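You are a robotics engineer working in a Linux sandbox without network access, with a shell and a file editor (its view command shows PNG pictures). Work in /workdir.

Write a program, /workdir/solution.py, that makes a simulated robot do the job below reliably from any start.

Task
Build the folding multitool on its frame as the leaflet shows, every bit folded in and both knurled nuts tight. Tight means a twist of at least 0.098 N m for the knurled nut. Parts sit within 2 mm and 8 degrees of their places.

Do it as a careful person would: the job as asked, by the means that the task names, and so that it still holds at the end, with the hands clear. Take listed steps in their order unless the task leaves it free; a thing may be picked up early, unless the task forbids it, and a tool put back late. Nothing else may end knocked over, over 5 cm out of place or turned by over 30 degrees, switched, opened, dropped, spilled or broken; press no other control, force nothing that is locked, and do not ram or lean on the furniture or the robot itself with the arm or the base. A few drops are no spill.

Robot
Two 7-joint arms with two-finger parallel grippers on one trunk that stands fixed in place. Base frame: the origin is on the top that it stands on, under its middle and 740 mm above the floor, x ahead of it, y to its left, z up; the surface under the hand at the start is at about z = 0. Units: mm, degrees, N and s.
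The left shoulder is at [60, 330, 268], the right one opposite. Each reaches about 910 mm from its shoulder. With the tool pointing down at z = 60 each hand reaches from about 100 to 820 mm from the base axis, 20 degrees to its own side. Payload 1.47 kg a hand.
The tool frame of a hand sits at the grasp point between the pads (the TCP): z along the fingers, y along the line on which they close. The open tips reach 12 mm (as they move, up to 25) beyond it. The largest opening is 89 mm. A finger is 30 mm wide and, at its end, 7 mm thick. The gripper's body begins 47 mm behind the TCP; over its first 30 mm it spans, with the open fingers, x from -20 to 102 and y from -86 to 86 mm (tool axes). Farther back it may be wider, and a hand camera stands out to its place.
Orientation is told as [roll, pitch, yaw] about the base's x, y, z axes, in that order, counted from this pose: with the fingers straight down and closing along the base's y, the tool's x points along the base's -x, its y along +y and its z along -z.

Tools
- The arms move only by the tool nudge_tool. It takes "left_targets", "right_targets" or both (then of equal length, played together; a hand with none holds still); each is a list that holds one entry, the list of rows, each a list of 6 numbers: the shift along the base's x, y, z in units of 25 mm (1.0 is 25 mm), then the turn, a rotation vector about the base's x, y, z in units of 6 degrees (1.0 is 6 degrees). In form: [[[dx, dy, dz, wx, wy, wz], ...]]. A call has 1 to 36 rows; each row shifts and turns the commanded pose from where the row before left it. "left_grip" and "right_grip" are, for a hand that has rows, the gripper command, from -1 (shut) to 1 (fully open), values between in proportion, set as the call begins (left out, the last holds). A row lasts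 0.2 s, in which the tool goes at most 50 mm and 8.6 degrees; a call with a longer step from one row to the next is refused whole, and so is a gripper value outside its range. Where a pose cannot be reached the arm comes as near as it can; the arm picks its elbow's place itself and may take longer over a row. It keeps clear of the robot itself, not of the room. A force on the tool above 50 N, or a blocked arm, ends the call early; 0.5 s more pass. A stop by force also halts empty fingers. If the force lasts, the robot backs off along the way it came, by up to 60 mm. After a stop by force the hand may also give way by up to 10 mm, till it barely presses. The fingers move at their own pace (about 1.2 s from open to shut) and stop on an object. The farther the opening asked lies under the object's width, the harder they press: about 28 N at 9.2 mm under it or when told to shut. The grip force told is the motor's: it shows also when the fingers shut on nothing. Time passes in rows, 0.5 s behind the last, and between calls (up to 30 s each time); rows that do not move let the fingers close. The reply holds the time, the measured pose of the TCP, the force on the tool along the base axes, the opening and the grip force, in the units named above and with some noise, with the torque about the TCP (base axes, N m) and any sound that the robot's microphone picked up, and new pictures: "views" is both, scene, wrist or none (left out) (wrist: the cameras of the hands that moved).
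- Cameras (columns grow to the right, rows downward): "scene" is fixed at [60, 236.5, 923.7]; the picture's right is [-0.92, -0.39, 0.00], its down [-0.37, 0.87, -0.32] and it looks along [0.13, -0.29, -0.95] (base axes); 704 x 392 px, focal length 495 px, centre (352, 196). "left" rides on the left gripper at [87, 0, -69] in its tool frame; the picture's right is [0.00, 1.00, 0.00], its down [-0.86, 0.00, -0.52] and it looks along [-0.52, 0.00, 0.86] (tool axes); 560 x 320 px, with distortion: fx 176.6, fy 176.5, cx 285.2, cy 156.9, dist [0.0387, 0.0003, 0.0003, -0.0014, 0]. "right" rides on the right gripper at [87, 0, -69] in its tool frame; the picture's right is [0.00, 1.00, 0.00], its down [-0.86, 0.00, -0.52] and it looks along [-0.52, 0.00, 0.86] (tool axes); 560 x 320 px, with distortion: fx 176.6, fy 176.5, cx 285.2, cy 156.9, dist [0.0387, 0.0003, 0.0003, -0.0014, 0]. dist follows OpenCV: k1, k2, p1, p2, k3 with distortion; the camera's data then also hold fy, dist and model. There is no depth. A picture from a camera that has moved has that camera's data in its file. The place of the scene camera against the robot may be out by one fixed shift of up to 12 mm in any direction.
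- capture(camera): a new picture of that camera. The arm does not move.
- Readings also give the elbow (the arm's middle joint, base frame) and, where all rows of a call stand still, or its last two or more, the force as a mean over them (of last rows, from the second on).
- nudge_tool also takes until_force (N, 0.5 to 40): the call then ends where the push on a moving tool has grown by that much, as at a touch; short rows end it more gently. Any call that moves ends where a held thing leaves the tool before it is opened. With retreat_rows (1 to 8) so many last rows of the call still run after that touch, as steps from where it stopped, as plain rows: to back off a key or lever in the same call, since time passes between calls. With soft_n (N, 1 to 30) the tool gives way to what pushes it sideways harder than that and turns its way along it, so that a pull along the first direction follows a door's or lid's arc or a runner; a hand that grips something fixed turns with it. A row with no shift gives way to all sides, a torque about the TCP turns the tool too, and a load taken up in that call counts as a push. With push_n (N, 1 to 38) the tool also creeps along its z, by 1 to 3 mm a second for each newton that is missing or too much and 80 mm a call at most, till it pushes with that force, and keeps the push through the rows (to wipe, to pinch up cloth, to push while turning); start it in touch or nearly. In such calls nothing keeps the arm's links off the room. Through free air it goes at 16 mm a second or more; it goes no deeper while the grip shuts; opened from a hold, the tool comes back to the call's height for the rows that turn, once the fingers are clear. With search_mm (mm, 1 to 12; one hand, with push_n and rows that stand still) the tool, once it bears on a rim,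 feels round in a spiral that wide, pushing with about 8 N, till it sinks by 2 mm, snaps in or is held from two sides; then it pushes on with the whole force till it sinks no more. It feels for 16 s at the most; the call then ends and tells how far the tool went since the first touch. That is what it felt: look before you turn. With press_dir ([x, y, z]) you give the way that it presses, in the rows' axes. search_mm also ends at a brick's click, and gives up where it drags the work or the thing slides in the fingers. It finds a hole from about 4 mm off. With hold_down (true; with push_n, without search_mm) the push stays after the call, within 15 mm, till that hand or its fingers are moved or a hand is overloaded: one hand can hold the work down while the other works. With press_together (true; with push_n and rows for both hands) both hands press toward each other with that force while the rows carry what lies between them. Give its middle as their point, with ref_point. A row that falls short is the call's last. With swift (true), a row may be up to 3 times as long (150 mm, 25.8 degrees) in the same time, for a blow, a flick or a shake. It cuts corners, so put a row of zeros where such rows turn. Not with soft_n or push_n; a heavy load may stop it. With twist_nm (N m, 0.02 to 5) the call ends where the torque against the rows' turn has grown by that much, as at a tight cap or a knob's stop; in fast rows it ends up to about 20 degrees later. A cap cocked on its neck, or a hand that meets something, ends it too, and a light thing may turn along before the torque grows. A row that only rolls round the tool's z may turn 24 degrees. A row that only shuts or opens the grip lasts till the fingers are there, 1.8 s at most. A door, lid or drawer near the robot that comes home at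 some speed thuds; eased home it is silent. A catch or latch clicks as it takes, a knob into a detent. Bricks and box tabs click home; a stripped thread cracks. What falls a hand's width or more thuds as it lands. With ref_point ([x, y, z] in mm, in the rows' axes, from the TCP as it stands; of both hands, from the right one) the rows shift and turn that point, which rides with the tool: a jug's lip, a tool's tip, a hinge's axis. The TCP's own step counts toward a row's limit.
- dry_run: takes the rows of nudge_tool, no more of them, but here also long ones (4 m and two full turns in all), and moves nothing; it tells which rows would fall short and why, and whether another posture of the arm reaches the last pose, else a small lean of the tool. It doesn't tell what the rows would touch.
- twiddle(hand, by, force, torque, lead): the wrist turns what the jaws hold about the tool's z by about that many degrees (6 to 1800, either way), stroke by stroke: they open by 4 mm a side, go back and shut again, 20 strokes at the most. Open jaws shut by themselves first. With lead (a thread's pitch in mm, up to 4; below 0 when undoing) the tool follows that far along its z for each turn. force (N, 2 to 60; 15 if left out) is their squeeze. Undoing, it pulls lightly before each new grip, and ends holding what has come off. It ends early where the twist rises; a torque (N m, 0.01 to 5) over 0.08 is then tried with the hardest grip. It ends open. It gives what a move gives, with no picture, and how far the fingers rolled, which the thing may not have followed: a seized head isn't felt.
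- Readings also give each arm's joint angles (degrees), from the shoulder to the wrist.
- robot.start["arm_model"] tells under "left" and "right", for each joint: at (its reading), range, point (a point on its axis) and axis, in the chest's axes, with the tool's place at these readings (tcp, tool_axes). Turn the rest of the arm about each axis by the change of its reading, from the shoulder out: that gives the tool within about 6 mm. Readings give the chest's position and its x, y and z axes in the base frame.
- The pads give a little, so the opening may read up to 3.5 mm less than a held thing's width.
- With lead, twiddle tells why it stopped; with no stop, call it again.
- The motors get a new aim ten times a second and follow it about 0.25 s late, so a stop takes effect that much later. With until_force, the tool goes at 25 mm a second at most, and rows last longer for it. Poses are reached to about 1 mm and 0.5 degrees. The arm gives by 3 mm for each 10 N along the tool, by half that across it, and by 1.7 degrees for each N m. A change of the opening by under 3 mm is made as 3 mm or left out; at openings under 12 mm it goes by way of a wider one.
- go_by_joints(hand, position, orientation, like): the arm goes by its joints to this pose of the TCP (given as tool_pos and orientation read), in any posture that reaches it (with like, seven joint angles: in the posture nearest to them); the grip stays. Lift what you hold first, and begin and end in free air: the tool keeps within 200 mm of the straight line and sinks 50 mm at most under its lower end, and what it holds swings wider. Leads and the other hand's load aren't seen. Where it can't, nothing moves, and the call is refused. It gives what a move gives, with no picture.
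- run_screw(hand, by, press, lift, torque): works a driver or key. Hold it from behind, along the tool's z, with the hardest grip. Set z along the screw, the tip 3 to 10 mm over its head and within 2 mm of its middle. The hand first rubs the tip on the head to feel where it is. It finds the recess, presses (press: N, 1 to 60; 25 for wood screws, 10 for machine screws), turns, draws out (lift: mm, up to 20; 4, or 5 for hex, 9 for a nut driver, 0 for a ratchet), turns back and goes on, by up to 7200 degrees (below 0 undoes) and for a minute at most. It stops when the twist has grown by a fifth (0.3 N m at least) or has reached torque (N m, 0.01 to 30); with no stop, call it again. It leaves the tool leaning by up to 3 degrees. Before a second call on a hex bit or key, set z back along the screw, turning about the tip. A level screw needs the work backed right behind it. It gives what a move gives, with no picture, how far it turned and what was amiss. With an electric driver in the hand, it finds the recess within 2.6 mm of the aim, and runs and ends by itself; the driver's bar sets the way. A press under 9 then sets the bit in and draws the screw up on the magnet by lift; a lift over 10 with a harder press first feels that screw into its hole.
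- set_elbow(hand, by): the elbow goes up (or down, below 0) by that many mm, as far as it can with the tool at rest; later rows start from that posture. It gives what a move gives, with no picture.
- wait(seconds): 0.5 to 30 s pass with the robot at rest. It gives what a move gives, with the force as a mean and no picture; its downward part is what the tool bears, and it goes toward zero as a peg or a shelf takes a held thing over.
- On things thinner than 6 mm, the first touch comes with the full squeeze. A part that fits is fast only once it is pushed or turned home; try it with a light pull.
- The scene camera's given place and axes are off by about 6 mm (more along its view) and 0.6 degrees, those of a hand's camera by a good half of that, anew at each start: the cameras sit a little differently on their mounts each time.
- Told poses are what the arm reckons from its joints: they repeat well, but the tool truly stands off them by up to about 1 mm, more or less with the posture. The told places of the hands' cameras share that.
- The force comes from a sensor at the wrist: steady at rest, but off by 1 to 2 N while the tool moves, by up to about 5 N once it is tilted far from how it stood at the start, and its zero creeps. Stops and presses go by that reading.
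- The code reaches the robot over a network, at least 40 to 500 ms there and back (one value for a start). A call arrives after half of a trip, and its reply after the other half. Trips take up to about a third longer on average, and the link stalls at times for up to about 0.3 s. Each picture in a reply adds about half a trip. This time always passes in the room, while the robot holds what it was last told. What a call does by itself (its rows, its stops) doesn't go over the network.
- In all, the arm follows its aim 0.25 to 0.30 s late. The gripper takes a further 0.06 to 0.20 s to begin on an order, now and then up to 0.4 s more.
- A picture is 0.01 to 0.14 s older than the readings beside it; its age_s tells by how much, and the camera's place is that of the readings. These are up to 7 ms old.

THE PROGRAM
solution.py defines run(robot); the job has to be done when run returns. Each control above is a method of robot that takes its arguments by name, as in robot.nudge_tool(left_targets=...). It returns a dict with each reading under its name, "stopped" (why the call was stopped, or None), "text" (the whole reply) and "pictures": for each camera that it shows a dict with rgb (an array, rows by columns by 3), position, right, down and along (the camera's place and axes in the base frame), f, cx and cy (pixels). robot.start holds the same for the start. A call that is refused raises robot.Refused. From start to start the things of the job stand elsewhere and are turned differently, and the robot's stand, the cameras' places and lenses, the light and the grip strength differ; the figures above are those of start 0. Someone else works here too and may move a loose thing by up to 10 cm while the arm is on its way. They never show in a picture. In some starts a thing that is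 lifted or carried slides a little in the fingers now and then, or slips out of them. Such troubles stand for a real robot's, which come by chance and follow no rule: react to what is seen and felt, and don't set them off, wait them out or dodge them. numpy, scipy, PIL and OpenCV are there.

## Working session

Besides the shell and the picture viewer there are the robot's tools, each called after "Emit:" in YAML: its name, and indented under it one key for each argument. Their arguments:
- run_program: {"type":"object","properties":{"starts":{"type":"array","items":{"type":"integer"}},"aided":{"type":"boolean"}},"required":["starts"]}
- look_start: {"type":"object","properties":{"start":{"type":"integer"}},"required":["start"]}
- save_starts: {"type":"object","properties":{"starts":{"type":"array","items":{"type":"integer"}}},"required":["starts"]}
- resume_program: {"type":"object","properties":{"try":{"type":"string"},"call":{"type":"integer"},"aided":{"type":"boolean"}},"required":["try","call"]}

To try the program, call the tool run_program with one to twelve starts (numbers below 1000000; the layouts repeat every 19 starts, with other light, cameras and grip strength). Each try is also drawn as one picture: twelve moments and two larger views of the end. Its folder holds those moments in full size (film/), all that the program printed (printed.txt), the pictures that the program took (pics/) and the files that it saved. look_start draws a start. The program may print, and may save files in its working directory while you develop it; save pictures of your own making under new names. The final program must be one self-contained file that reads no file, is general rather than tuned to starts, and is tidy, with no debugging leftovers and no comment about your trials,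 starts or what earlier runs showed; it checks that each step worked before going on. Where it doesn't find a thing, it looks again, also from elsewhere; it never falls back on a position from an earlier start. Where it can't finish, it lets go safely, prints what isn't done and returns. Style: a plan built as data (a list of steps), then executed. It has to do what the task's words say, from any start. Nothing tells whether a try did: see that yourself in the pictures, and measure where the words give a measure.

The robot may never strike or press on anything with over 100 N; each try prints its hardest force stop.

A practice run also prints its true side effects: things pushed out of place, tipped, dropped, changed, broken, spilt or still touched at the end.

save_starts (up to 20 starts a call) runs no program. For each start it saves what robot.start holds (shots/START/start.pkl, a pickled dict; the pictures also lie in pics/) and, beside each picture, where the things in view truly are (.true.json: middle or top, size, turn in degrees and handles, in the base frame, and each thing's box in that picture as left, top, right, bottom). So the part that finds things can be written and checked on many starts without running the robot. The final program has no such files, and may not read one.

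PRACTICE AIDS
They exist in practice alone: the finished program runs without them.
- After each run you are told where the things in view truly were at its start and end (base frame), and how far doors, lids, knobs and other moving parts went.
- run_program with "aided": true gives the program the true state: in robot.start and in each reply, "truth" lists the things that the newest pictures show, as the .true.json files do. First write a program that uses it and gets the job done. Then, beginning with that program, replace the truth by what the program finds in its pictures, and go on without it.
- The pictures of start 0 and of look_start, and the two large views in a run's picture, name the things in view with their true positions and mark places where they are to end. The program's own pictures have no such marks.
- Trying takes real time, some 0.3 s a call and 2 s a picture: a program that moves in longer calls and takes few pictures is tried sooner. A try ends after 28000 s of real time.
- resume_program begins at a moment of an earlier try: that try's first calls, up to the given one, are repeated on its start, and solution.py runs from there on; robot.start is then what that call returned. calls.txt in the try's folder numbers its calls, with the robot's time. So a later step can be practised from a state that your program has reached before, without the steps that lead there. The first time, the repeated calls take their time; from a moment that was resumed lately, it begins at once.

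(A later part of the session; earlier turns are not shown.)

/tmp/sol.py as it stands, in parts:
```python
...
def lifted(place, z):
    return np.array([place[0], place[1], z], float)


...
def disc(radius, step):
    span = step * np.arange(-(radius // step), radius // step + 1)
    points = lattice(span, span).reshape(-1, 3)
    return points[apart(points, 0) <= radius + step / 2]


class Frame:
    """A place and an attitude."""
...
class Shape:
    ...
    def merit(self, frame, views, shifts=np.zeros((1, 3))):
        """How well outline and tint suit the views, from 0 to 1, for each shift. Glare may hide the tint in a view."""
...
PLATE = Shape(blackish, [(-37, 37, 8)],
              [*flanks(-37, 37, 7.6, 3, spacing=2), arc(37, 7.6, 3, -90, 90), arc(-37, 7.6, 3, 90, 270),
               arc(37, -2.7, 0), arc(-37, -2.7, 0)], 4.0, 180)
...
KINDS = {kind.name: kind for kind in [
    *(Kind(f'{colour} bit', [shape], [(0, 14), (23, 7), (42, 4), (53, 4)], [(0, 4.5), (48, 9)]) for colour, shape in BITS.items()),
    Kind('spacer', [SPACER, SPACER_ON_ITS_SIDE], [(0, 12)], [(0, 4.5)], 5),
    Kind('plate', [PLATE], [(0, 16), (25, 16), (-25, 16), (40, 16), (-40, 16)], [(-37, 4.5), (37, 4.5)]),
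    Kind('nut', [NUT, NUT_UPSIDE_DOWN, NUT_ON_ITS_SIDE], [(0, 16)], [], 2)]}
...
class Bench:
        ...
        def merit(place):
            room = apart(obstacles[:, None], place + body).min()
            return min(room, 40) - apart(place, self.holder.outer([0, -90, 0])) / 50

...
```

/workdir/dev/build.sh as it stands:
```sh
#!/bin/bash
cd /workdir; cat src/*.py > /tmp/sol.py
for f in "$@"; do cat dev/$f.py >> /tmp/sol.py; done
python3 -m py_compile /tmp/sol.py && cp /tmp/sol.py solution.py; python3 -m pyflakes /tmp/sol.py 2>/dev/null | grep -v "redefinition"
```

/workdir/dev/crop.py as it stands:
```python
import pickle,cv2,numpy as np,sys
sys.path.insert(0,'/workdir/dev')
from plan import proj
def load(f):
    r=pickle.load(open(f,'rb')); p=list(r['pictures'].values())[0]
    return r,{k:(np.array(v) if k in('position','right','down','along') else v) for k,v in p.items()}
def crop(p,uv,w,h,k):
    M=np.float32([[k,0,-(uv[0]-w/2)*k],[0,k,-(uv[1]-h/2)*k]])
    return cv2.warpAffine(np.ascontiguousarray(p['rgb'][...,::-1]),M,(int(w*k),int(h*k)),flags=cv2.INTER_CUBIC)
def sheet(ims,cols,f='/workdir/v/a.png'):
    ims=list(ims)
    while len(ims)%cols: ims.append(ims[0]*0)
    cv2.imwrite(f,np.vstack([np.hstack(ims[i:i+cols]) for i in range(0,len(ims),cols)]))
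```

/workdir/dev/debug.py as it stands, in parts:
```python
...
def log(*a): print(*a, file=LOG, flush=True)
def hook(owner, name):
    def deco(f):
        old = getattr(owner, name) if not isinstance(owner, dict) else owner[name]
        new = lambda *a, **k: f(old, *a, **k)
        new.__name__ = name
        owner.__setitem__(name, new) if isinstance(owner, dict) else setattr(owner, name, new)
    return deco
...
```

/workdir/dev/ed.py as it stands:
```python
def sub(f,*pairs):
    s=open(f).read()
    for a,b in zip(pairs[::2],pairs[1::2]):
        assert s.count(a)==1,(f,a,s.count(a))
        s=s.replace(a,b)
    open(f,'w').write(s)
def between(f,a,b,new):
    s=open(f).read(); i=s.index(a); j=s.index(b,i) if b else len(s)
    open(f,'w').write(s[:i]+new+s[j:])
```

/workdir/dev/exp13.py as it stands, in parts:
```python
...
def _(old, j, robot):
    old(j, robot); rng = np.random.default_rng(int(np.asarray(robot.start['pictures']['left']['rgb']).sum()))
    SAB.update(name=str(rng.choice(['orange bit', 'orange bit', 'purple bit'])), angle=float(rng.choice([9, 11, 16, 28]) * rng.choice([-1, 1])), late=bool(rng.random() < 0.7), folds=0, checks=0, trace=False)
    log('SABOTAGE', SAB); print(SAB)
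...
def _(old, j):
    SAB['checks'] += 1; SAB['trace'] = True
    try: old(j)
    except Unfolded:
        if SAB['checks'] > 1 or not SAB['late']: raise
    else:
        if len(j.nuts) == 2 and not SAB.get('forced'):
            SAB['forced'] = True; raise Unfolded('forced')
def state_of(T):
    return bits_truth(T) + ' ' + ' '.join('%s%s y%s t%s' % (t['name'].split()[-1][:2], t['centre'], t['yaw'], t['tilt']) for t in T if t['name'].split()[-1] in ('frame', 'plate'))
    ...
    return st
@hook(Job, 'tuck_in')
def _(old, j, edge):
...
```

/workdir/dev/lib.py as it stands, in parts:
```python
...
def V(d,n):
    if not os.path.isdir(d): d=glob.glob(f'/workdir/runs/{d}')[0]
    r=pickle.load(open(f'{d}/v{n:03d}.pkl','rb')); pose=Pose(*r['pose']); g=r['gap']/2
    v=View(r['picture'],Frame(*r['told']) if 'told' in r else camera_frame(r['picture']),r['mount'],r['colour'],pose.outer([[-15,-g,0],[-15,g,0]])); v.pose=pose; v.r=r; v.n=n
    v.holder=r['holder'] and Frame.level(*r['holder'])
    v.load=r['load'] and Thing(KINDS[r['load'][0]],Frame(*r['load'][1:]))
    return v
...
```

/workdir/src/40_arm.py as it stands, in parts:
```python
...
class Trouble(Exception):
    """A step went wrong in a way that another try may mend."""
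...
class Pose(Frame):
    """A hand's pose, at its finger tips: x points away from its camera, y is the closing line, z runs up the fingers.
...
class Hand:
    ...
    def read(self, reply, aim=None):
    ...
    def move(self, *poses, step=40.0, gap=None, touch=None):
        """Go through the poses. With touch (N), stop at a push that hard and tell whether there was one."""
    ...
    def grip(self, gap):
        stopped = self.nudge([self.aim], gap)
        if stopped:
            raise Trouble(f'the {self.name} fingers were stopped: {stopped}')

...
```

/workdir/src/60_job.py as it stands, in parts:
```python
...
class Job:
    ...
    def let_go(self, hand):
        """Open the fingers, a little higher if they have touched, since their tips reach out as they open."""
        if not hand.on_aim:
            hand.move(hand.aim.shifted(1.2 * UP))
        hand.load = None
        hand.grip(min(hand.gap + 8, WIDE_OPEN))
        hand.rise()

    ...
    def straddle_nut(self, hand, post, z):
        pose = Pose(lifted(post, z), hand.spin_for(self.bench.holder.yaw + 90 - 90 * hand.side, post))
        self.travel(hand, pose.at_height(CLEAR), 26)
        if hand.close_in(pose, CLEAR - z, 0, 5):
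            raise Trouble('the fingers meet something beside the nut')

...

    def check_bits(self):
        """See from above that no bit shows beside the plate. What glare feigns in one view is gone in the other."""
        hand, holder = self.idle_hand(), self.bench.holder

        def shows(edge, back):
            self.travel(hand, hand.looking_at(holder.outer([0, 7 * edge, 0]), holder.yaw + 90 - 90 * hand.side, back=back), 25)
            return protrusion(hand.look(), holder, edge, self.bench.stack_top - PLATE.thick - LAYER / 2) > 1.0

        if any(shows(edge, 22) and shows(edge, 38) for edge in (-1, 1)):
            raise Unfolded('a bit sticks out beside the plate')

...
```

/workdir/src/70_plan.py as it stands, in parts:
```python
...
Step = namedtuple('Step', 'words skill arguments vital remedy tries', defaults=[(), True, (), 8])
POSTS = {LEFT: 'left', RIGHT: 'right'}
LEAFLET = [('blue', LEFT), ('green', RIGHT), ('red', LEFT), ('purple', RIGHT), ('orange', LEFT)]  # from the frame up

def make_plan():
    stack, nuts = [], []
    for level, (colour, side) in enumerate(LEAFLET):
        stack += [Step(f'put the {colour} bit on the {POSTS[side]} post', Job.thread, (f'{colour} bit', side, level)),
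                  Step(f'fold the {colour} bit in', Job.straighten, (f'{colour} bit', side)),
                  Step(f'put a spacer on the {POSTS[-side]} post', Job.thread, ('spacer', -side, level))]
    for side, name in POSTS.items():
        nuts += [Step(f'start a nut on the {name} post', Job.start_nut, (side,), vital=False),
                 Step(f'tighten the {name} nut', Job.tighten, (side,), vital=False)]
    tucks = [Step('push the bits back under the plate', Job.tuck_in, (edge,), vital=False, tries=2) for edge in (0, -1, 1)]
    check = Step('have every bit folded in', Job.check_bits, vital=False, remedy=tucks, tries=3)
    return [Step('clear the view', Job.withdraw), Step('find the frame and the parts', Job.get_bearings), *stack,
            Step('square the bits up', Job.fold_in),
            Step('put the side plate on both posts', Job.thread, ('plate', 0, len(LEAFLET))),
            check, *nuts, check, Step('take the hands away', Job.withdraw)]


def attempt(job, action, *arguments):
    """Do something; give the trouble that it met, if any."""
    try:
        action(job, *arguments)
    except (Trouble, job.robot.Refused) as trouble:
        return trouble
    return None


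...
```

```bash
cd /workdir && for s in 59 60 62 64 70 75; do echo "#### $s $(grep SABOTAGE runs/039_start$s/log.txt | cut -c10-70)"; awk '/^== check_bits/{c++} c>=1' runs/039_start$s/log.txt | awk '/^==/{if(last)print last; last=""; print; next} /NOW/{last=$0; next} /TROUBLE|PROT|RETEST/{if(last)print last; last=""; print}' | grep -v recover | sed -E 's/pl\[[^]]*\] y[-0-9.]* t[0-9]* //; s/\.0//g; s/ +/ /g' | cut -c1-80 | tr '\n' '|' | sed 's/|== /\n/g'; echo; done
```

```text
#### 59 {'name': 'orange bit', 'angle': 9.0, 'late': True, 'folds': 0
== check_bits| NOW b-1 g-2 r-1 p0 o15 fr[310, 45, 45] y-90 t0|PROT 1.85 -1 66 b-1 g-2 r-1 p0 o15|PROT 1.96 -1 67 b-1 g-2 r-1 p0 o15
start_nut 1| NOW b-1 g-2 r-1 p0 o14 fr[310, 45, 45] y-90 t0
tighten 1| NOW b-1 g-2 r-1 p0 o15 fr[311, 45, 45] y-90 t0
start_nut -1| NOW b-1 g-2 r-1 p0 o15 fr[311, 45, 45] y-90 t0
tighten -1| NOW b-1 g-2 r-1 p1 o15 fr[310, 45, 45] y-90 t0
check_bits|PROT 1.68 -1 74 b-1 g-2 r-1 p1 o15|PROT 1.54 -1 75 b-1 g-2 r-1 p1 o15|TROUBLE a bit sticks out beside the plate
tuck_in 0| NOW b-2 g-2 r-4 p0 o6 fr[310, 45, 45] y-90 t0
tuck_in -1| NOW b-2 g-2 r-5 p0 o4 fr[310, 45, 45] y-90 t0
tuck_in 1| NOW b-1 g-2 r-4 p1 o5 fr[310, 45, 45] y-89 t0|RETEST the twist at the wrist rose to the torque asked for| NOW b-2 g-2 r-4 p0 o5 fr[310, 45, 45] y-90 t0|RETEST the twist at the wrist rose to the torque asked for
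check_bits|PROT 0.70 -1 76 b-2 g-2 r-4 p0 o5|PROT 0.44 1 77 b-2 g-2 r-4 p0 o5|TROUBLE forced
tuck_in 0
tuck_in -1| NOW b-2 g-2 r-5 p0 o4 fr[310, 45, 45] y-90 t0
tuck_in 1| NOW b-2 g-2 r-4 p0 o5 fr[311, 45, 45] y-90 t0|RETEST the twist at the wrist rose to the torque asked for| NOW b-2 g-2 r-4 p1 o5 fr[310, 45, 45] y-90 t0|RETEST the twist at the wrist rose to the torque asked for
check_bits|PROT 0.23 -1 78 b-2 g-2 r-4 p1 o5|PROT 0.41 1 79 b-2 g-2 r-4 p1 o5
withdraw|
#### 60 {'name': 'orange bit', 'angle': 28.0, 'late': True, 'folds': 
== check_bits| NOW b-2 g-2 r2 p1 o26 fr[259, 45, 45] y-90 t0|PROT 2.18 -1 70 b-2 g-2 r2 p1 o26|PROT 25 -1 71 b-2 g-2 r2 p1 o26
start_nut 1| NOW b-2 g-3 r2 p0 o26 fr[260, 45, 45] y-90 t0
tighten 1| NOW b-1 g-2 r3 p2 o26 fr[260, 45, 45] y-89 t0
start_nut -1| NOW b-2 g-2 r2 p2 o25 fr[260, 45, 45] y-90 t0
tighten -1| NOW b-1 g-2 r2 p2 o26 fr[260, 45, 45] y-90 t0
check_bits|PROT 2.13 -1 78 b-1 g-2 r2 p2 o26|PROT 2.73 -1 79 b-1 g-2 r2 p2 o26|TROUBLE a bit sticks out beside the plate
tuck_in 0| NOW b-2 g-2 r-2 p2 o7 fr[260, 45, 45] y-90 t0
tuck_in -1| NOW b-3 g-2 r-3 p2 o5 fr[260, 45, 45] y-90 t0
tuck_in 1| NOW b-2 g-2 r-2 p1 o5 fr[260, 45, 45] y-90 t0|RETEST the twist at the wrist rose to the torque asked for| NOW b-2 g-2 r-2 p1 o5 fr[260, 45, 45] y-89 t0|RETEST the twist at the wrist rose to the torque asked for
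check_bits|PROT 0.77 -1 80 b-2 g-2 r-2 p1 o5|PROT 0.62 1 81 b-2 g-2 r-2 p1 o5|TROUBLE forced
tuck_in 0| NOW b-2 g-2 r-2 p1 o5 fr[260, 45, 45] y-90 t0
tuck_in -1
tuck_in 1| NOW b-2 g-2 r-2 p1 o5 fr[260, 45, 45] y-89 t0|RETEST the twist at the wrist rose to the torque asked for|RETEST the twist at the wrist rose to the torque asked for
check_bits|PROT 0.73 -1 82 b-2 g-2 r-2 p1 o5|PROT 0.61 1 83 b-2 g-2 r-2 p1 o5
withdraw|
#### 62 {'name': 'orange bit', 'angle': -11.0, 'late': False, 'folds'
== check_bits| NOW b1 g0 r1 p-2 o-13 fr[310, -5, 45] y-89 t0|PROT 0.32 -1 66 b1 g0 r1 p-2 o-13|PROT 2.34 1 67 b1 g0 r1 p-2 o-13|PROT 1.89 1 68 b1 g0 r1 p-2 o-13|TROUBLE a bit sticks out beside the plate
tuck_in 0| NOW b1 g0 r1 p-2 o-5 fr[310, -5, 45] y-89 t0
tuck_in -1| NOW b1 g1 r1 p2 o-6 fr[310, -5, 45] y-90 t0
tuck_in 1| NOW b1 g0 r1 p0 o-3 fr[310, -5, 45] y-89 t0
check_bits|PROT 0.34 -1 69 b1 g0 r1 p0 o-3|PROT 0.27 1 70 b1 g0 r1 p0 o-3
start_nut 1| NOW b0 g-1 r0 p-1 o-4 fr[310, -5, 45] y-90 t0
tighten 1| NOW b1 g0 r1 p0 o-3 fr[310, -5, 45] y-89 t0
start_nut -1| NOW b1 g-1 r0 p-1 o-4 fr[310, -5, 45] y-90 t0
tighten -1| NOW b1 g-1 r0 p-1 o-4 fr[310, -5, 45] y-90 t0
check_bits|PROT 0.33 -1 77 b1 g-1 r0 p-1 o-4|PROT 0.25 1 78 b1 g-1 r0 p-1 o-4|TROUBLE forced
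tuck_in 0| NOW b1 g-1 r0 p-1 o-3 fr[310, -5, 45] y-90 t0
tuck_in -1| NOW b1 g0 r1 p0 o-3 fr[310, -5, 45] y-89 t0
tuck_in 1| NOW b1 g0 r1 p0 o-3 fr[310, -5, 45] y-89 t0|RETEST the twist at the wrist rose to the torque asked for| NOW b1 g0 r0 p0 o-3 fr[310, -5, 45] y-90 t0|RETEST the twist at the wrist rose to the torque asked for
check_bits|PROT 0.39 -1 79 b1 g0 r0 p0 o-3|PROT 0.33 1 80 b1 g0 r0 p0 o-3
withdraw|
#### 64 {'name': 'purple bit', 'angle': -16.0, 'late': True, 'folds':
== check_bits| NOW b-1 g1 r1 p-17 o0 fr[260, -55, 45] y-90 t0|PROT 6.92 -1 67 b-1 g1 r1 p-17 o0|PROT 1.81 -1 68 b-1 g1 r1 p-17 o0
start_nut 1| NOW b-1 g0 r1 p-17 o0 fr[260, -55, 45] y-90 t0
tighten 1| NOW b-1 g1 r1 p-16 o1 fr[260, -55, 45] y-90 t0
start_nut -1| NOW b-1 g1 r1 p-16 o0 fr[260, -55, 45] y-90 t0
tighten -1| NOW b0 g1 r2 p-16 o1 fr[260, -55, 45] y-89 t0
check_bits|PROT 7.53 -1 75 b0 g1 r2 p-16 o1|PROT 2.50 -1 76 b0 g1 r2 p-16 o1|TROUBLE a bit sticks out beside the plate
tuck_in 0| NOW b-1 g5 r1 p-7 o0 fr[260, -55, 45] y-90 t0
tuck_in -1| NOW b-1 g7 r1 p-1 o0 fr[260, -55, 45] y-90 t0
tuck_in 1| NOW b0 g7 r2 p-1 o1 fr[260, -55, 45] y-89 t0|RETEST the twist at the wrist rose to the torque asked for| NOW b0 g7 r1 p-1 o1 fr[260, -55, 45] y-90 t0|RETEST the twist at the wrist rose to the torque asked for
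check_bits|PROT 7.25 -1 77 b0 g7 r1 p-1 o1|PROT 0.69 -1 78 b0 g7 r1 p-1 o1|PROT 6.89 1 79 b0 g7 r1 p-1 o1|PROT 1.11 1 80 b0 g7 r1 p-1 o1|TROUBLE a bit sticks out beside the plate
tuck_in 0| NOW b-1 g6 r1 p-2 o0 fr[260, -55, 45] y-90 t0
tuck_in -1| NOW b-1 g6 r1 p-1 o0 fr[260, -55, 45] y-90 t0
tuck_in 1| NOW b-1 g6 r1 p-1 o0 fr[260, -55, 45] y-90 t0|RETEST the twist at the wrist rose to the torque asked for| NOW b-1 g6 r1 p-1 o0 fr[260, -55, 45] y-90 t0|RETEST the twist at the wrist rose to the torque asked for
check_bits|PROT 7.46 -1 81 b-1 g6 r1 p-1 o0|PROT 1.30 -1 82 b-1 g6 r1 p-1 o0|TROUBLE a bit sticks out beside the plate
withdraw
get_ready
withdraw|
#### 70 {'name': 'purple bit', 'angle': 28.0, 'late': False, 'folds':
== check_bits| NOW b0 g0 r0 p22 o0 fr[310, 95, 45] y-90 t0|PROT 0.41 -1 67 b0 g0 r0 p22 o0|PROT 2.39 1 68 b0 g0 r0 p22 o0|PROT 2.50 1 69 b0 g0 r0 p22 o0|TROUBLE a bit sticks out beside the plate
tuck_in 0| NOW b0 g0 r1 p6 o0 fr[310, 95, 45] y-90 t0
tuck_in -1| NOW b1 g0 r1 p6 o0 fr[310, 95, 45] y-90 t0
tuck_in 1| NOW b1 g0 r2 p1 o1 fr[310, 95, 45] y-90 t0
check_bits|PROT 0.46 -1 70 b1 g0 r2 p1 o1|PROT 0.31 1 71 b1 g0 r2 p1 o1
start_nut 1| NOW b0 g-1 r1 p1 o1 fr[310, 95, 45] y-90 t0
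tighten 1| NOW b1 g0 r1 p2 o1 fr[310, 95, 45] y-90 t0
start_nut -1| NOW b0 g0 r1 p1 o1 fr[310, 95, 45] y-90 t0
tighten -1| NOW b2 g1 r2 p2 o2 fr[310, 95, 45] y-89 t0
check_bits|PROT 0.63 -1 78 b2 g1 r2 p2 o2|PROT 0.49 1 79 b2 g1 r2 p2 o2|TROUBLE forced
tuck_in 0| NOW b1 g0 r1 p1 o1 fr[310, 95, 45] y-90 t0
tuck_in -1
tuck_in 1| NOW b2 g0 r2 p0 o2 fr[310, 95, 45] y-89 t0|RETEST the twist at the wrist rose to the torque asked for| NOW b1 g-1 r1 p0 o1 fr[310, 95, 45] y-90 t0|RETEST the twist at the wrist rose to the torque asked for
check_bits|PROT 0.63 -1 80 b1 g-1 r1 p0 o1|PROT 0.44 1 81 b1 g-1 r1 p0 o1
withdraw|
#### 75 {'name': 'purple bit', 'angle': 9.0, 'late': True, 'folds': 0
== check_bits| NOW b-1 g-1 r-1 p13 o-2 fr[260, -55, 45] y-90 t0|PROT 2.17 -1 67 b-1 g-1 r-1 p13 o-2|PROT 0.27 -1 68 b-1 g-1 r-1 p13 o-2|PROT 2.33 1 69 b-1 g-1 r-1 p13 o-2|PROT 2.96 1 70 b-1 g-1 r-1 p13 o-2
start_nut 1
tighten 1| NOW b0 g0 r0 p14 o-2 fr[260, -55, 45] y-90 t0
start_nut -1| NOW b0 g-1 r0 p14 o-2 fr[261, -55, 45] y-90 t0
tighten -1| NOW b0 g0 r0 p14 o-1 fr[260, -55, 45] y-89 t0
check_bits|PROT 0.16 -1 77 b0 g0 r0 p14 o-1|PROT 24 1 78 b0 g0 r0 p14 o-1|PROT 2.65 1 79 b0 g0 r0 p14 o-1|TROUBLE a bit sticks out beside the plate
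tuck_in 0| NOW b-1 g-2 r-1 p6 o-2 fr[260, -55, 45] y-90 t0
tuck_in -1| NOW b-1 g-2 r-1 p7 o-2 fr[260, -55, 45] y-90 t0
tuck_in 1| NOW b0 g-3 r0 p2 o-1 fr[260, -55, 45] y-90 t0|RETEST the twist at the wrist rose to the torque asked for|RETEST the twist at the wrist rose to the torque asked for
check_bits|PROT 0.38 -1 80 b0 g-3 r0 p2 o-1|PROT 0.74 1 81 b0 g-3 r0 p2 o-1|TROUBLE forced
tuck_in 0| NOW b-1 g-4 r-1 p1 o-2 fr[260, -55, 45] y-90 t0
tuck_in -1
tuck_in 1| NOW b0 g-3 r0 p2 o-1 fr[261, -55, 45] y-90 t0|RETEST the twist at the wrist rose to the torque asked for| NOW b0 g-3 r0 p2 o-1 fr[260, -55, 45] y-89 t0|RETEST the twist at the wrist rose to the torque asked for
check_bits|PROT 0.27 -1 82 b0 g-3 r0 p2 o-1|PROT 0.46 1 83 b0 g-3 r0 p2 o-1
withdraw|
```

```bash
cd /workdir && cat dev/lib.py | head -40; python3 - <<'E'
import sys; sys.path.insert(0,'dev')
from ed import *
sub('src/60_job.py','''    def check_bits(self):''','''    def slacken(self, side):
        """Undo a nut a little, so that the bits on its post turn freely."""
        if side in self.nuts:
            hand, post = self.nuts[side]
            self.straddle_nut(hand, post, self.bench.stack_top + 2.2)
            hand.grip(0)
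            if abs(hand.gap - KINDS['nut'].holds[0][1]) > 3:
                raise Trouble('the fingers missed the nut')
            hand.move(Pose(hand.aim.origin, hand.aim.spin + 135))
            self.let_go(hand)

    def check_bits(self):''')
between('src/70_plan.py','def make_plan','def attempt','''def make_plan():
    stack, nuts, slacken, tighten = [], [], [], []
    for level, (colour, side) in enumerate(LEAFLET):
        stack += [Step(f'put the {colour} bit on the {POSTS[side]} post', Job.thread, (f'{colour} bit', side, level)),
                  Step(f'fold the {colour} bit in', Job.straighten, (f'{colour} bit', side)),
                  Step(f'put a spacer on the {POSTS[-side]} post', Job.thread, ('spacer', -side, level))]
    for side, name in POSTS.items():
        slacken += [Step(f'slacken the {name} nut', Job.slacken, (side,), tries=3)]
        tighten += [Step(f'tighten the {name} nut', Job.tighten, (side,), vital=False)]
        nuts += [Step(f'start a nut on the {name} post', Job.start_nut, (side,), vital=False), tighten[-1]]
    tuck_in = [Step('push the bits back under the plate', Job.tuck_in, (edge,), vital=False, tries=2) for edge in (0, -1, 1)]
    check = Step('have every bit folded in under the plate', Job.check_bits, vital=False, remedy=tuck_in, tries=3)
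    return [Step('clear the view', Job.withdraw), Step('find the frame and the parts', Job.get_bearings), *stack,
            Step('square the bits up', Job.fold_in),
            Step('put the side plate on both posts', Job.thread, ('plate', 0, len(LEAFLET))), check, *nuts,
            check._replace(words='have every bit still folded in', remedy=[*slacken, *tuck_in, *tighten]),
            Step('take the hands away', Job.withdraw)]


''')
E
cat dev/t_strip2.py
```

```text
import sys,glob,pickle,time,os
sys.path.insert(0,'/workdir/dev')
exec(''.join(open(f).read() for f in sorted(glob.glob('/workdir/src/*.py'))))
from crop import load,crop,sheet
np.set_printoptions(precision=2,suppress=True,linewidth=170)
def oldview(f,mount=np.zeros(6),bc=None):
    r,p=load(f); h=list(r['pictures'])[0]; s=r['state']
    A=Rotation.from_euler('xyz',s[h+'_orientation'],degrees=True).as_matrix()
    g=s[h+'_finger_gap']/2
    c=Frame(s[h+'_tool_pos'],A).outer([[-15,-g,-25.2],[-15,g,-25.2]])
    return View(p,camera_frame(p),mount,bc,c),r,h
def draw(v,items,c,w,h,k,gamma=1):
    uv=v.project(np.array(c,float)) if len(c)==3 else np.array(c,float)
    im=crop({'rgb':(255*(v.rgb/255)**gamma).astype('u1')},uv,w,h,k)
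    for sh,fr in items:
        for q in v.project(sh.contour(fr,v)[0]):
            q=(q-uv+[w/2,h/2])*k
            if abs(q).max()<5000: cv2.circle(im,(int(q[0]*16),int(q[1]*16)),12,(255,0,255),-1,cv2.LINE_AA,4)
    return im
def V(d,n):
    if not os.path.isdir(d): d=glob.glob(f'/workdir/runs/{d}')[0]
    r=pickle.load(open(f'{d}/v{n:03d}.pkl','rb')); pose=Pose(*r['pose']); g=r['gap']/2
    v=View(r['picture'],Frame(*r['told']) if 'told' in r else camera_frame(r['picture']),r['mount'],r['colour'],pose.outer([[-15,-g,0],[-15,g,0]])); v.pose=pose; v.r=r; v.n=n
    v.holder=r['holder'] and Frame.level(*r['holder'])
    v.load=r['load'] and Thing(KINDS[r['load'][0]],Frame(*r['load'][1:]))
    return v
def full(v): return np.ascontiguousarray(v.rgb[...,::-1].astype('u1'))
from lib import *
from scipy.ndimage import median_filter
def protrusion(view, holder, side):
    grid = holder.outer(lattice(np.arange(-40, 40.1, 0.5), side * np.arange(5, 14.6, 0.25)) + 22 * UP)
    colours = np.log(sample(cv2.GaussianBlur(view.rgb,(0,0),0.5), view.project(grid)) + 6)
    chroma = colours - colours.mean(2, keepdims=True)
    wood = median_filter(chroma[:, -8:].mean(1), (81, 1), mode='mirror')[:, None]
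    share = ramp(np.linalg.norm(chroma - wood, axis=2) / np.linalg.norm(wood, axis=2), 0.75, 0.4)
    width = median_filter(share.sum(1) * 0.25, 9, mode='mirror')
    return abs(width[6:]-width[:-6]).max(), width, share
def paint(v,T,ang,end,grey):
    # shank of the top bit, hidden where the plate covers it
    P=Frame.level(T['centre'],T['yaw']); K=4
    eye=P.outer([37*end,0,-5.5]); f=Frame.level(eye,P.yaw+(180 if end>0 else 0)+ang)
    def mask(pts):
        m=np.zeros((320*K,560*K),'u1'); cv2.fillPoly(m,[np.round((v.project(pts)+.5)*K-.5).astype('i4')],255); return cv2.resize(m,(560,320),interpolation=cv2.INTER_AREA)/255.
    def rect(x0,x1,h,z): xs=np.linspace(x0,x1,8); return np.array([[x,h,z] for x in xs]+[[x,-h,z] for x in xs[::-1]])
    m=np.clip(mask(f.outer(rect(22,60,2,0)))-mask(P.outer(rect(-45,45,8,1))),0,1); m=cv2.GaussianBlur(m,(0,0),.6)[...,None]
    old=v.rgb; v.rgb=(old*(1-m)+m*grey*v.board_colour/BOARD_COLOUR).astype('f4'); return old
if __name__=='__main__':
  R=[]
  for d in sorted(glob.glob('/workdir/runs/'+sys.argv[1])):
    on=d[14:17]=='037'
    for l in open(d+'/log.txt'):
        on=on or l.startswith('== start_nut')
        if on and l.startswith('  view'):
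            n=int(l.split()[1]); v=V(d,n); c=v.holder.inner(v.camera.origin)
            if abs(c[1])>8 or abs(c[0])>45 or not v.shows(v.project(v.holder.outer([[-36,0,22],[36,0,22]]))).all(): continue
            T=[t for t in v.r['truth'] if 'plate' in t['name']]
            if not T: continue
            T=dict(T[0]); fr=PLATE.fit(PLATE.search([Frame.level(v.holder.origin+29*UP,v.holder.yaw)],disc(2,.5),[v]),[v]); T['centre']=fr.origin-UP; T['yaw']=fr.yaw
            p=[protrusion(v,v.holder,s)[0] for s in (-1,1)]; q=[]
            for ang in (6,7,8,10,16,25):
                old=paint(v,T,ang,1,120); q.append(max(protrusion(v,v.holder,s)[0] for s in (-1,1))); v.rgb=old
            print(d[14:],n,c.round(),np.round(p,2),np.round(q,1))
```

```bash
cd /workdir && cat > dev/t_plate.py <<'E'
from lib import *
for d in sorted(glob.glob('/workdir/runs/03[89]_*')):
    out=[]
    for l in open(d+'/log.txt'):
        if l.startswith('PROT'):
            n=int(l.split()[3]); v=V(d,n)
            T=[t for t in v.r['truth'] if 'plate' in t['name']]
            f=Frame.level(lifted(v.holder.origin,58),v.holder.yaw)
            m=PLATE.merit(f,[v],disc(2,0.5)).max()
            out.append('%.2f%s'%(m,'' if T and abs(T[0]['centre'][2]-57)<1.5 and T[0]['tilt']<4 else '*'))
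    print(d[14:],*out)
E
python3 dev/t_plate.py
```

```text
038_start57 0.49 0.55 0.43 0.37
038_start59 0.45 0.50 0.51 0.61 0.34 0.47
038_start60 0.60 0.70 0.77 0.42 0.47 0.52
038_start62 0.56 0.70 0.75 0.56 0.70 0.36 0.48
038_start64 0.48 0.57 0.39 0.35
038_start66 0.49 0.64 0.65 0.35 0.46
038_start70 0.55 0.67 0.72 0.41 0.47 0.51
038_start75 0.51 0.55 0.34 0.40
039_start57 0.46 0.65 0.71 0.38 0.48 0.51 0.25* 0.29* 0.25* 0.29*
039_start59 0.47 0.52 0.33 0.33 0.36 0.45 0.36 0.45
039_start60 0.61 0.63 0.40 0.45 0.39 0.50 0.40 0.51
039_start62 0.51 0.70 0.74 0.56 0.70 0.38 0.47 0.36 0.47
039_start64 0.48 0.55 0.43 0.36 0.42 0.35 0.47 0.47 0.40 0.33
039_start66 0.50 0.54 0.38 0.37 0.24* 0.16* 0.22* 0.16* 0.13* 0.15* 0.15*
039_start70 0.54 0.69 0.69 0.52 0.71 0.41 0.45 0.43 0.46
039_start75 0.50 0.55 0.67 0.74 0.34 0.46 0.53 0.34 0.44 0.35 0.46
```

```bash
cd /workdir && python3 - <<'E'
s=open('dev/exp13.py').read()
s=s[:s.index("@hook(Job, 'tuck_in')")]
s=s.replace("['orange bit', 'orange bit', 'purple bit']","['orange bit', 'orange bit', 'orange bit', 'purple bit', 'red bit']").replace("[9, 11, 16, 28]","[16, 22, 28]").replace("late=bool(rng.random() < 0.7)","late=True")
a=s.index("    else:\n        if len(j.nuts)"); b=s.index("def state_of")
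s=s[:a]+s[b:]
open('dev/exp14.py','w').write(s)
E
cat > dev/phases.sh <<'E'
#!/bin/bash
for d in /workdir/runs/$1*; do echo "#### ${d##*/} $(grep SABOTAGE $d/log.txt | cut -c19-52)"; awk '/^== check_bits/{c++} c>='${2:-2} $d/log.txt | awk '/^==/{if(last)print last; last=""; if(m)print "max t" m; m=0; print; next} /NOW/{last=$0; t=substr($NF,2)+0; if(t>m&&t>2)m=t; next} /TROUBLE|PROT|RETEST/{if(last)print last; last=""; print}' | grep -v recover | sed -E 's/pl\[[^]]*\] y[-0-9.]* t[0-9]* //; s/fr\[[^]]*, ([0-9.]*)\] y[-0-9.]* /z\1 /; s/\.0\b//g; s/ +/ /g; s/(PROT [0-9.]*) .*/\1/; s/NOW //' | cut -c1-70 | tr '\n' '|' | sed 's/|== /; /g'; echo; done
E
chmod +x dev/phases.sh; dev/build.sh debug exp14
```

```text
(no output)
```

Emit:
run_program:
  starts: [57,59,60,62,64,66,70,75]
  aided: true

```text
start 57: the program ran to its end; ended at 1744 s after 959 calls; force stops 0; side effects: none; picture: runs/040_start57/film.png
truly, at the start (base frame, mm): blue hex bit middle [305.0, 214.0, 24.0], turned -90.0 degrees; green star bit middle [250.0, 113.0, 24.0], turned -90.0 degrees; red hex bit middle [195.0, 213.0, 24.0], turned -90.0 degrees; purple cross bit middle [360.0, 114.0, 24.0], turned -90.0 degrees; brass spacer middle [243.0, -115.0, 24.0], turned -90.0 degrees; orange hex bit middle [250.0, 213.0, 24.0], turned -90.0 degrees; brass spacer middle [243.0, -160.0, 24.0], turned -90.0 degrees; black side plate middle [355.0, -165.0, 23.0], turned -90.0 degrees; knurled nut middle [119.0, 100.0, 5.0], turned -78.0 degrees; knurled nut middle [406.0, -182.0, 14.0], turned -155.0 degrees; multitool leaflet middle [551.0, -18.0, 133.0], turned -92.0 degrees; multitool frame middle [260.0, -5.0, 45.0], turned -90.0 degrees; multitool job board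 middle [285.0, -5.0, 14.0], turned -90.0 degrees
truly, at the end (base frame, mm): black side plate middle [260.0, -5.0, 57.0], turned -89.0 degrees; knurled nut middle [260.0, 32.0, 64.0], turned -80.0 degrees; knurled nut middle [261.0, -42.0, 64.0], turned -173.0 degrees; multitool frame middle [260.0, -5.0, 45.0], turned -89.0 degrees; multitool leaflet middle [551.0, -18.0, 133.0], turned -92.0 degrees; multitool job board middle [285.0, -5.0, 14.0], turned -90.0 degrees
{'name': 'orange bit', 'angle': -22.0, 'late': True, 'folds': 0, 'checks': 0, 'trace': False}
have every bit still folded in: a bit sticks out beside the plate
The multitool is built, with every bit folded in and both nuts tight.

start 59: the program ran to its end; ended at 1627 s after 981 calls; force stops 0; side effects: none; picture: runs/040_start59/film.png
truly, at the start (base frame, mm): blue hex bit middle [355.0, 263.0, 24.0], turned -90.0 degrees; brass spacer middle [245.0, -65.0, 24.0], turned -90.0 degrees; green star bit middle [300.0, 163.0, 24.0], turned -90.0 degrees; brass spacer middle [245.0, -110.0, 24.0], turned -90.0 degrees; red hex bit middle [245.0, 263.0, 24.0], turned -90.0 degrees; brass spacer middle [245.0, -155.0, 24.0], turned -90.0 degrees; purple cross bit middle [410.0, 163.0, 24.0], turned -90.0 degrees; brass spacer middle [293.0, -65.0, 24.0], turned -90.0 degrees; orange hex bit middle [300.0, 263.0, 24.0], turned -90.0 degrees; brass spacer middle [293.0, -110.0, 24.0], turned -90.0 degrees; black side plate middle [405.0, -115.0, 23.0], turned -90.0 degrees; knurled nut middle [461.0, 45.0, 14.0], turned -85.0 degrees; knurled nut middle [205.0, -31.0, 14.0], turned 86.0 degrees; multitool leaflet middle [597.0, 56.0, 133.0], turned -90.0 degrees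; multitool frame middle [310.0, 45.0, 45.0], turned -90.0 degrees; multitool job board middle [335.0, 45.0, 14.0], turned -90.0 degrees
truly, at the end (base frame, mm): blue hex bit middle [310.0, 55.0, 32.0], turned -89.0 degrees; green star bit middle [310.0, 35.0, 37.0], turned 90.0 degrees; black side plate middle [310.0, 45.0, 57.0], turned -90.0 degrees; knurled nut middle [310.0, 8.0, 64.0], turned -147.0 degrees; knurled nut middle [310.0, 82.0, 64.0], turned 80.0 degrees; multitool frame middle [310.0, 45.0, 45.0], turned -90.0 degrees; multitool job board middle [335.0, 45.0, 14.0], turned -90.0 degrees; multitool leaflet middle [597.0, 56.0, 133.0], turned -90.0 degrees
{'name': 'red bit', 'angle': 28.0, 'late': True, 'folds': 0, 'checks': 0, 'trace': False}
put a spacer on the right post: the spacer slipped out of the fingers
have every bit still folded in: a bit sticks out beside the plate
The multitool is built, with every bit folded in and both nuts tight.

start 60: the program ran to its end; ended at 2209 s after 1151 calls; force stops 0; side effects: none; picture: runs/040_start60/film.png
truly, at the start (base frame, mm): blue hex bit middle [305.0, 264.0, 24.0], turned -90.0 degrees; brass spacer middle [195.0, -65.0, 24.0], turned -90.0 degrees; green star bit middle [250.0, 163.0, 24.0], turned -90.0 degrees; brass spacer middle [195.0, -110.0, 24.0], turned -90.0 degrees; red hex bit middle [195.0, 263.0, 24.0], turned -90.0 degrees; brass spacer middle [195.0, -155.0, 24.0], turned -90.0 degrees; purple cross bit middle [360.0, 164.0, 24.0], turned -90.0 degrees; brass spacer middle [243.0, -65.0, 24.0], turned -90.0 degrees; orange hex bit middle [250.0, 263.0, 24.0], turned -90.0 degrees; brass spacer middle [243.0, -110.0, 24.0], turned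 -90.0 degrees; black side plate middle [355.0, -115.0, 23.0], turned -90.0 degrees; knurled nut middle [218.0, 86.0, 14.0], turned 39.0 degrees; knurled nut middle [115.0, -81.0, 5.0], turned 18.0 degrees; multitool leaflet middle [543.0, 71.0, 133.0], turned -88.0 degrees; multitool frame middle [260.0, 45.0, 45.0], turned -90.0 degrees; multitool job board middle [285.0, 45.0, 14.0], turned -90.0 degrees
truly, at the end (base frame, mm): purple cross bit middle [259.0, 34.0, 45.0], turned 93.0 degrees; black side plate middle [260.0, 45.0, 56.0], turned -90.0 degrees; knurled nut middle [260.0, 82.0, 64.0], turned 129.0 degrees; knurled nut middle [260.0, 8.0, 64.0], turned -133.0 degrees; multitool leaflet middle [543.0, 71.0, 133.0], turned -88.0 degrees; multitool frame middle [260.0, 45.0, 45.0], turned -90.0 degrees; multitool job board middle [285.0, 45.0, 14.0], turned -90.0 degrees
{'name': 'purple bit', 'angle': 22.0, 'late': True, 'folds': 0, 'checks': 0, 'trace': False}
have every bit still folded in: a bit sticks out beside the plate
have every bit still folded in: a bit sticks out beside the plate
have every bit still folded in: a bit sticks out beside the plate
Not done: have every bit still folded in

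start 62: the program ran to its end; ended at 1513 s after 945 calls; force stops 0; side effects: none; picture: runs/040_start62/film.png
truly, at the start (base frame, mm): blue hex bit middle [355.0, 214.0, 24.0], turned -90.0 degrees; brass spacer middle [245.0, -115.0, 24.0], turned -90.0 degrees; green star bit middle [300.0, 114.0, 24.0], turned -90.0 degrees; brass spacer middle [245.0, -160.0, 24.0], turned -90.0 degrees; red hex bit middle [245.0, 214.0, 24.0], turned -90.0 degrees; brass spacer middle [245.0, -205.0, 24.0], turned -90.0 degrees; purple cross bit middle [410.0, 114.0, 24.0], turned -90.0 degrees; brass spacer middle [293.0, -115.0, 24.0], turned -90.0 degrees; orange hex bit middle [300.0, 214.0, 24.0], turned -90.0 degrees; brass spacer middle [293.0, -160.0, 24.0], turned -90.0 degrees; black side plate middle [405.0, -165.0, 23.0], turned -90.0 degrees; knurled nut middle [407.0, -216.0, 14.0], turned 17.0 degrees; knurled nut middle [201.0, 61.0, 14.0], turned -156.0 degrees; multitool leaflet middle [610.0, 29.0, 133.0], turned -89.0 degrees; multitool frame middle [310.0, -5.0, 45.0], turned -90.0 degrees; multitool job board middle [335.0, -5.0, 14.0], turned -90.0 degrees
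truly, at the end (base frame, mm): blue hex bit middle [310.0, 5.0, 32.0], turned -89.0 degrees; green star bit middle [310.0, -15.0, 37.0], turned 91.0 degrees; purple cross bit middle [311.0, -15.0, 47.0], turned 89.0 degrees; black side plate middle [310.0, -5.0, 57.0], turned -89.0 degrees; knurled nut middle [310.0, -42.0, 64.0], turned -15.0 degrees; knurled nut middle [310.0, 32.0, 64.0], turned -165.0 degrees; multitool frame middle [310.0, -5.0, 45.0], turned -90.0 degrees; multitool job board middle [335.0, -5.0, 14.0], turned -90.0 degrees
{'name': 'purple bit', 'angle': -22.0, 'late': True, 'folds': 0, 'checks': 0, 'trace': False}
have every bit still folded in: a bit sticks out beside the plate
The multitool is built, with every bit folded in and both nuts tight.

start 64: the program ran to its end; ended at 2155 s after 1104 calls; force stops 0; side effects: none; picture: runs/040_start64/film.png
truly, at the start (base frame, mm): blue hex bit middle [305.0, 164.0, 24.0], turned -90.0 degrees; green star bit middle [250.0, 63.0, 24.0], turned -90.0 degrees; red hex bit middle [195.0, 163.0, 24.0], turned -90.0 degrees; purple cross bit middle [360.0, 64.0, 24.0], turned -90.0 degrees; brass spacer middle [243.0, -165.0, 24.0], turned -90.0 degrees; orange hex bit middle [250.0, 163.0, 24.0], turned -90.0 degrees; brass spacer middle [243.0, -210.0, 24.0], turned -90.0 degrees; black side plate middle [355.0, -215.0, 23.0], turned -90.0 degrees; knurled nut middle [389.0, -395.0, 5.0], turned 136.0 degrees; multitool leaflet middle [547.0, -36.0, 133.0], turned -88.0 degrees; multitool frame middle [260.0, -55.0, 45.0], turned -90.0 degrees; multitool job board middle [285.0, -55.0, 14.0], turned -90.0 degrees
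truly, at the end (base frame, mm): red hex bit middle [261.0, -45.0, 42.0], turned -89.0 degrees; purple cross bit middle [260.0, -65.0, 47.0], turned 90.0 degrees; orange hex bit middle [259.0, -45.0, 52.0], turned -92.0 degrees; black side plate middle [260.0, -55.0, 57.0], turned -90.0 degrees; knurled nut middle [260.0, -18.0, 64.0], turned 160.0 degrees; multitool frame middle [260.0, -55.0, 45.0], turned -90.0 degrees; multitool job board middle [285.0, -55.0, 14.0], turned -90.0 degrees; multitool leaflet middle [547.0, -36.0, 133.0], turned -88.0 degrees
{'name': 'orange bit', 'angle': -16.0, 'late': True, 'folds': 0, 'checks': 0, 'trace': False}
have every bit still folded in: a bit sticks out beside the plate
have every bit still folded in: a bit sticks out beside the plate
tighten the left nut: the nut does not come tight
The multitool is built, with every bit folded in and both nuts tight.

start 66: the program ran to its end; ended at 2025 s after 1044 calls; force stops 0; side effects: none; picture: runs/040_start66/film.png
truly, at the start (base frame, mm): blue hex bit middle [305.0, 163.0, 24.0], turned -90.0 degrees; brass spacer middle [195.0, -165.0, 24.0], turned -90.0 degrees; green star bit middle [250.0, 63.0, 24.0], turned -90.0 degrees; brass spacer middle [195.0, -210.0, 24.0], turned -90.0 degrees; red hex bit middle [195.0, 163.0, 24.0], turned -90.0 degrees; brass spacer middle [195.0, -255.0, 24.0], turned -90.0 degrees; purple cross bit middle [360.0, 63.0, 24.0], turned -90.0 degrees; brass spacer middle [243.0, -165.0, 24.0], turned -90.0 degrees; orange hex bit middle [250.0, 163.0, 24.0], turned -90.0 degrees; brass spacer middle [243.0, -210.0, 24.0], turned -90.0 degrees; black side plate middle [355.0, -215.0, 23.0], turned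 -90.0 degrees; knurled nut middle [118.0, -175.0, 5.0], turned -43.0 degrees; knurled nut middle [8.0, -117.0, 5.0], turned 162.0 degrees; multitool leaflet middle [545.0, -35.0, 133.0], turned -89.0 degrees; multitool frame middle [260.0, -55.0, 45.0], turned -90.0 degrees; multitool job board middle [285.0, -55.0, 14.0], turned -90.0 degrees
truly, at the end (base frame, mm): blue hex bit middle [259.0, -45.0, 32.0], turned -91.0 degrees; black side plate middle [260.0, -55.0, 57.0], turned -90.0 degrees; knurled nut middle [260.0, -92.0, 64.0], turned -48.0 degrees; knurled nut middle [260.0, -18.0, 64.0], turned -166.0 degrees; multitool frame middle [260.0, -55.0, 45.0], turned -90.0 degrees; multitool job board middle [285.0, -55.0, 14.0], turned -90.0 degrees; multitool leaflet middle [545.0, -35.0, 133.0], turned -89.0 degrees
{'name': 'orange bit', 'angle': 16.0, 'late': True, 'folds': 0, 'checks': 0, 'trace': False}
start a nut on the left post: the fingers missed the nut
start a nut on the left post: the nut is not where it was seen
have every bit still folded in: a bit sticks out beside the plate
The multitool is built, with every bit folded in and both nuts tight.

start 70: the program ran to its end; ended at 1904 s after 1048 calls; force stops 0; side effects: none; picture: runs/040_start70/film.png
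truly, at the start (base frame, mm): blue hex bit middle [355.0, 314.0, 24.0], turned -90.0 degrees; brass spacer middle [245.0, -15.0, 24.0], turned -90.0 degrees; green star bit middle [300.0, 214.0, 24.0], turned -90.0 degrees; brass spacer middle [245.0, -60.0, 24.0], turned -90.0 degrees; red hex bit middle [245.0, 313.0, 24.0], turned -90.0 degrees; brass spacer middle [245.0, -105.0, 24.0], turned -90.0 degrees; purple cross bit middle [410.0, 214.0, 24.0], turned -90.0 degrees; brass spacer middle [293.0, -15.0, 24.0], turned -90.0 degrees; orange hex bit middle [300.0, 314.0, 24.0], turned -90.0 degrees; brass spacer middle [293.0, -60.0, 24.0], turned -90.0 degrees; black side plate middle [405.0, -65.0, 23.0], turned -90.0 degrees; knurled nut middle [442.0, -145.0, 14.0], turned -52.0 degrees; knurled nut middle [168.0, -220.0, 5.0], turned -157.0 degrees; multitool frame middle [310.0, 95.0, 45.0], turned -90.0 degrees; multitool job board middle [335.0, 95.0, 14.0], turned -90.0 degrees; multitool leaflet middle [599.0, 99.0, 133.0], turned -89.0 degrees
truly, at the end (base frame, mm): blue hex bit middle [310.0, 106.0, 32.0], turned -89.0 degrees; green star bit middle [310.0, 85.0, 37.0], turned 91.0 degrees; black side plate middle [310.0, 96.0, 57.0], turned -90.0 degrees; knurled nut middle [310.0, 132.0, 64.0], turned -54.0 degrees; knurled nut middle [310.0, 58.0, 64.0], turned 94.0 degrees; multitool frame middle [310.0, 95.0, 45.0], turned -90.0 degrees; multitool job board middle [335.0, 95.0, 14.0], turned -90.0 degrees; multitool leaflet middle [599.0, 99.0, 133.0], turned -89.0 degrees
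{'name': 'orange bit', 'angle': -16.0, 'late': True, 'folds': 0, 'checks': 0, 'trace': False}
start a nut on the right post: the fingers missed the nut
start a nut on the right post: the nut is not where it was seen
have every bit still folded in: a bit sticks out beside the plate
The multitool is built, with every bit folded in and both nuts tight.

start 75: the program ran to its end; ended at 925 s after 809 calls; force stops 0; side effects: none; picture: runs/040_start75/film.png
truly, at the start (base frame, mm): blue hex bit middle [305.0, 163.0, 24.0], turned -90.0 degrees; green star bit middle [250.0, 63.0, 24.0], turned -90.0 degrees; red hex bit middle [195.0, 163.0, 24.0], turned -90.0 degrees; purple cross bit middle [360.0, 63.0, 24.0], turned -90.0 degrees; brass spacer middle [243.0, -165.0, 24.0], turned -90.0 degrees; orange hex bit middle [250.0, 163.0, 24.0], turned -90.0 degrees; brass spacer middle [243.0, -210.0, 24.0], turned -90.0 degrees; black side plate middle [355.0, -215.0, 23.0], turned -90.0 degrees; knurled nut middle [196.0, -79.0, 14.0], turned 62.0 degrees; knurled nut middle [392.0, -248.0, 14.0], turned -64.0 degrees; multitool leaflet middle [553.0, -76.0, 133.0], turned -93.0 degrees; multitool frame middle [260.0, -55.0, 45.0], turned -90.0 degrees; multitool job board middle [285.0, -55.0, 14.0], turned -90.0 degrees
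truly, at the end (base frame, mm): blue hex bit middle [261.0, -45.0, 32.0], turned -88.0 degrees; green star bit middle [259.0, -66.0, 36.0], turned 92.0 degrees; brass spacer middle [260.0, -19.0, 47.0], turned -85.0 degrees; red hex bit middle [260.0, -45.0, 42.0], turned -90.0 degrees; brass spacer middle [195.0, -255.0, 24.0], turned -90.0 degrees; purple cross bit middle [260.0, -66.0, 47.0], turned 90.0 degrees; orange hex bit middle [249.0, 120.0, 12.0], turned -47.0 degrees; black side plate middle [355.0, -215.0, 23.0], turned -90.0 degrees; knurled nut middle [196.0, -79.0, 14.0], turned 62.0 degrees; knurled nut middle [392.0, -248.0, 14.0], turned -64.0 degrees; multitool frame middle [260.0, -55.0, 45.0], turned -90.0 degrees; multitool leaflet middle [553.0, -76.0, 133.0], turned -93.0 degrees; multitool job board middle [285.0, -55.0, 14.0], turned -90.0 degrees
{'name': 'orange bit', 'angle': 22.0, 'late': True, 'folds': 0, 'checks': 0, 'trace': False}
put the orange bit on the left post: the orange bit slipped out of the fingers
put the orange bit on the left post: the orange bit is not where it was seen
put the orange bit on the left post: the orange bit is not where it was seen
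put the orange bit on the left post: the orange bit is not where it was seen
put the orange bit on the left post: the orange bit is not where it was seen
put the orange bit on the left post: the orange bit is not where it was seen
put the orange bit on the left post: the orange bit is not where it was seen
put the orange bit on the left post: the orange bit is not where it was seen
Not done: put the orange bit on the left post; fold the orange bit in; put a spacer on the right post; square the bits up; put the side plate on both posts; have every bit folded in under the plate; start a nut on the left post; tighten the left nut; start a nut on the right post; tighten the right nut; have every bit still folded in; take the hands away
```

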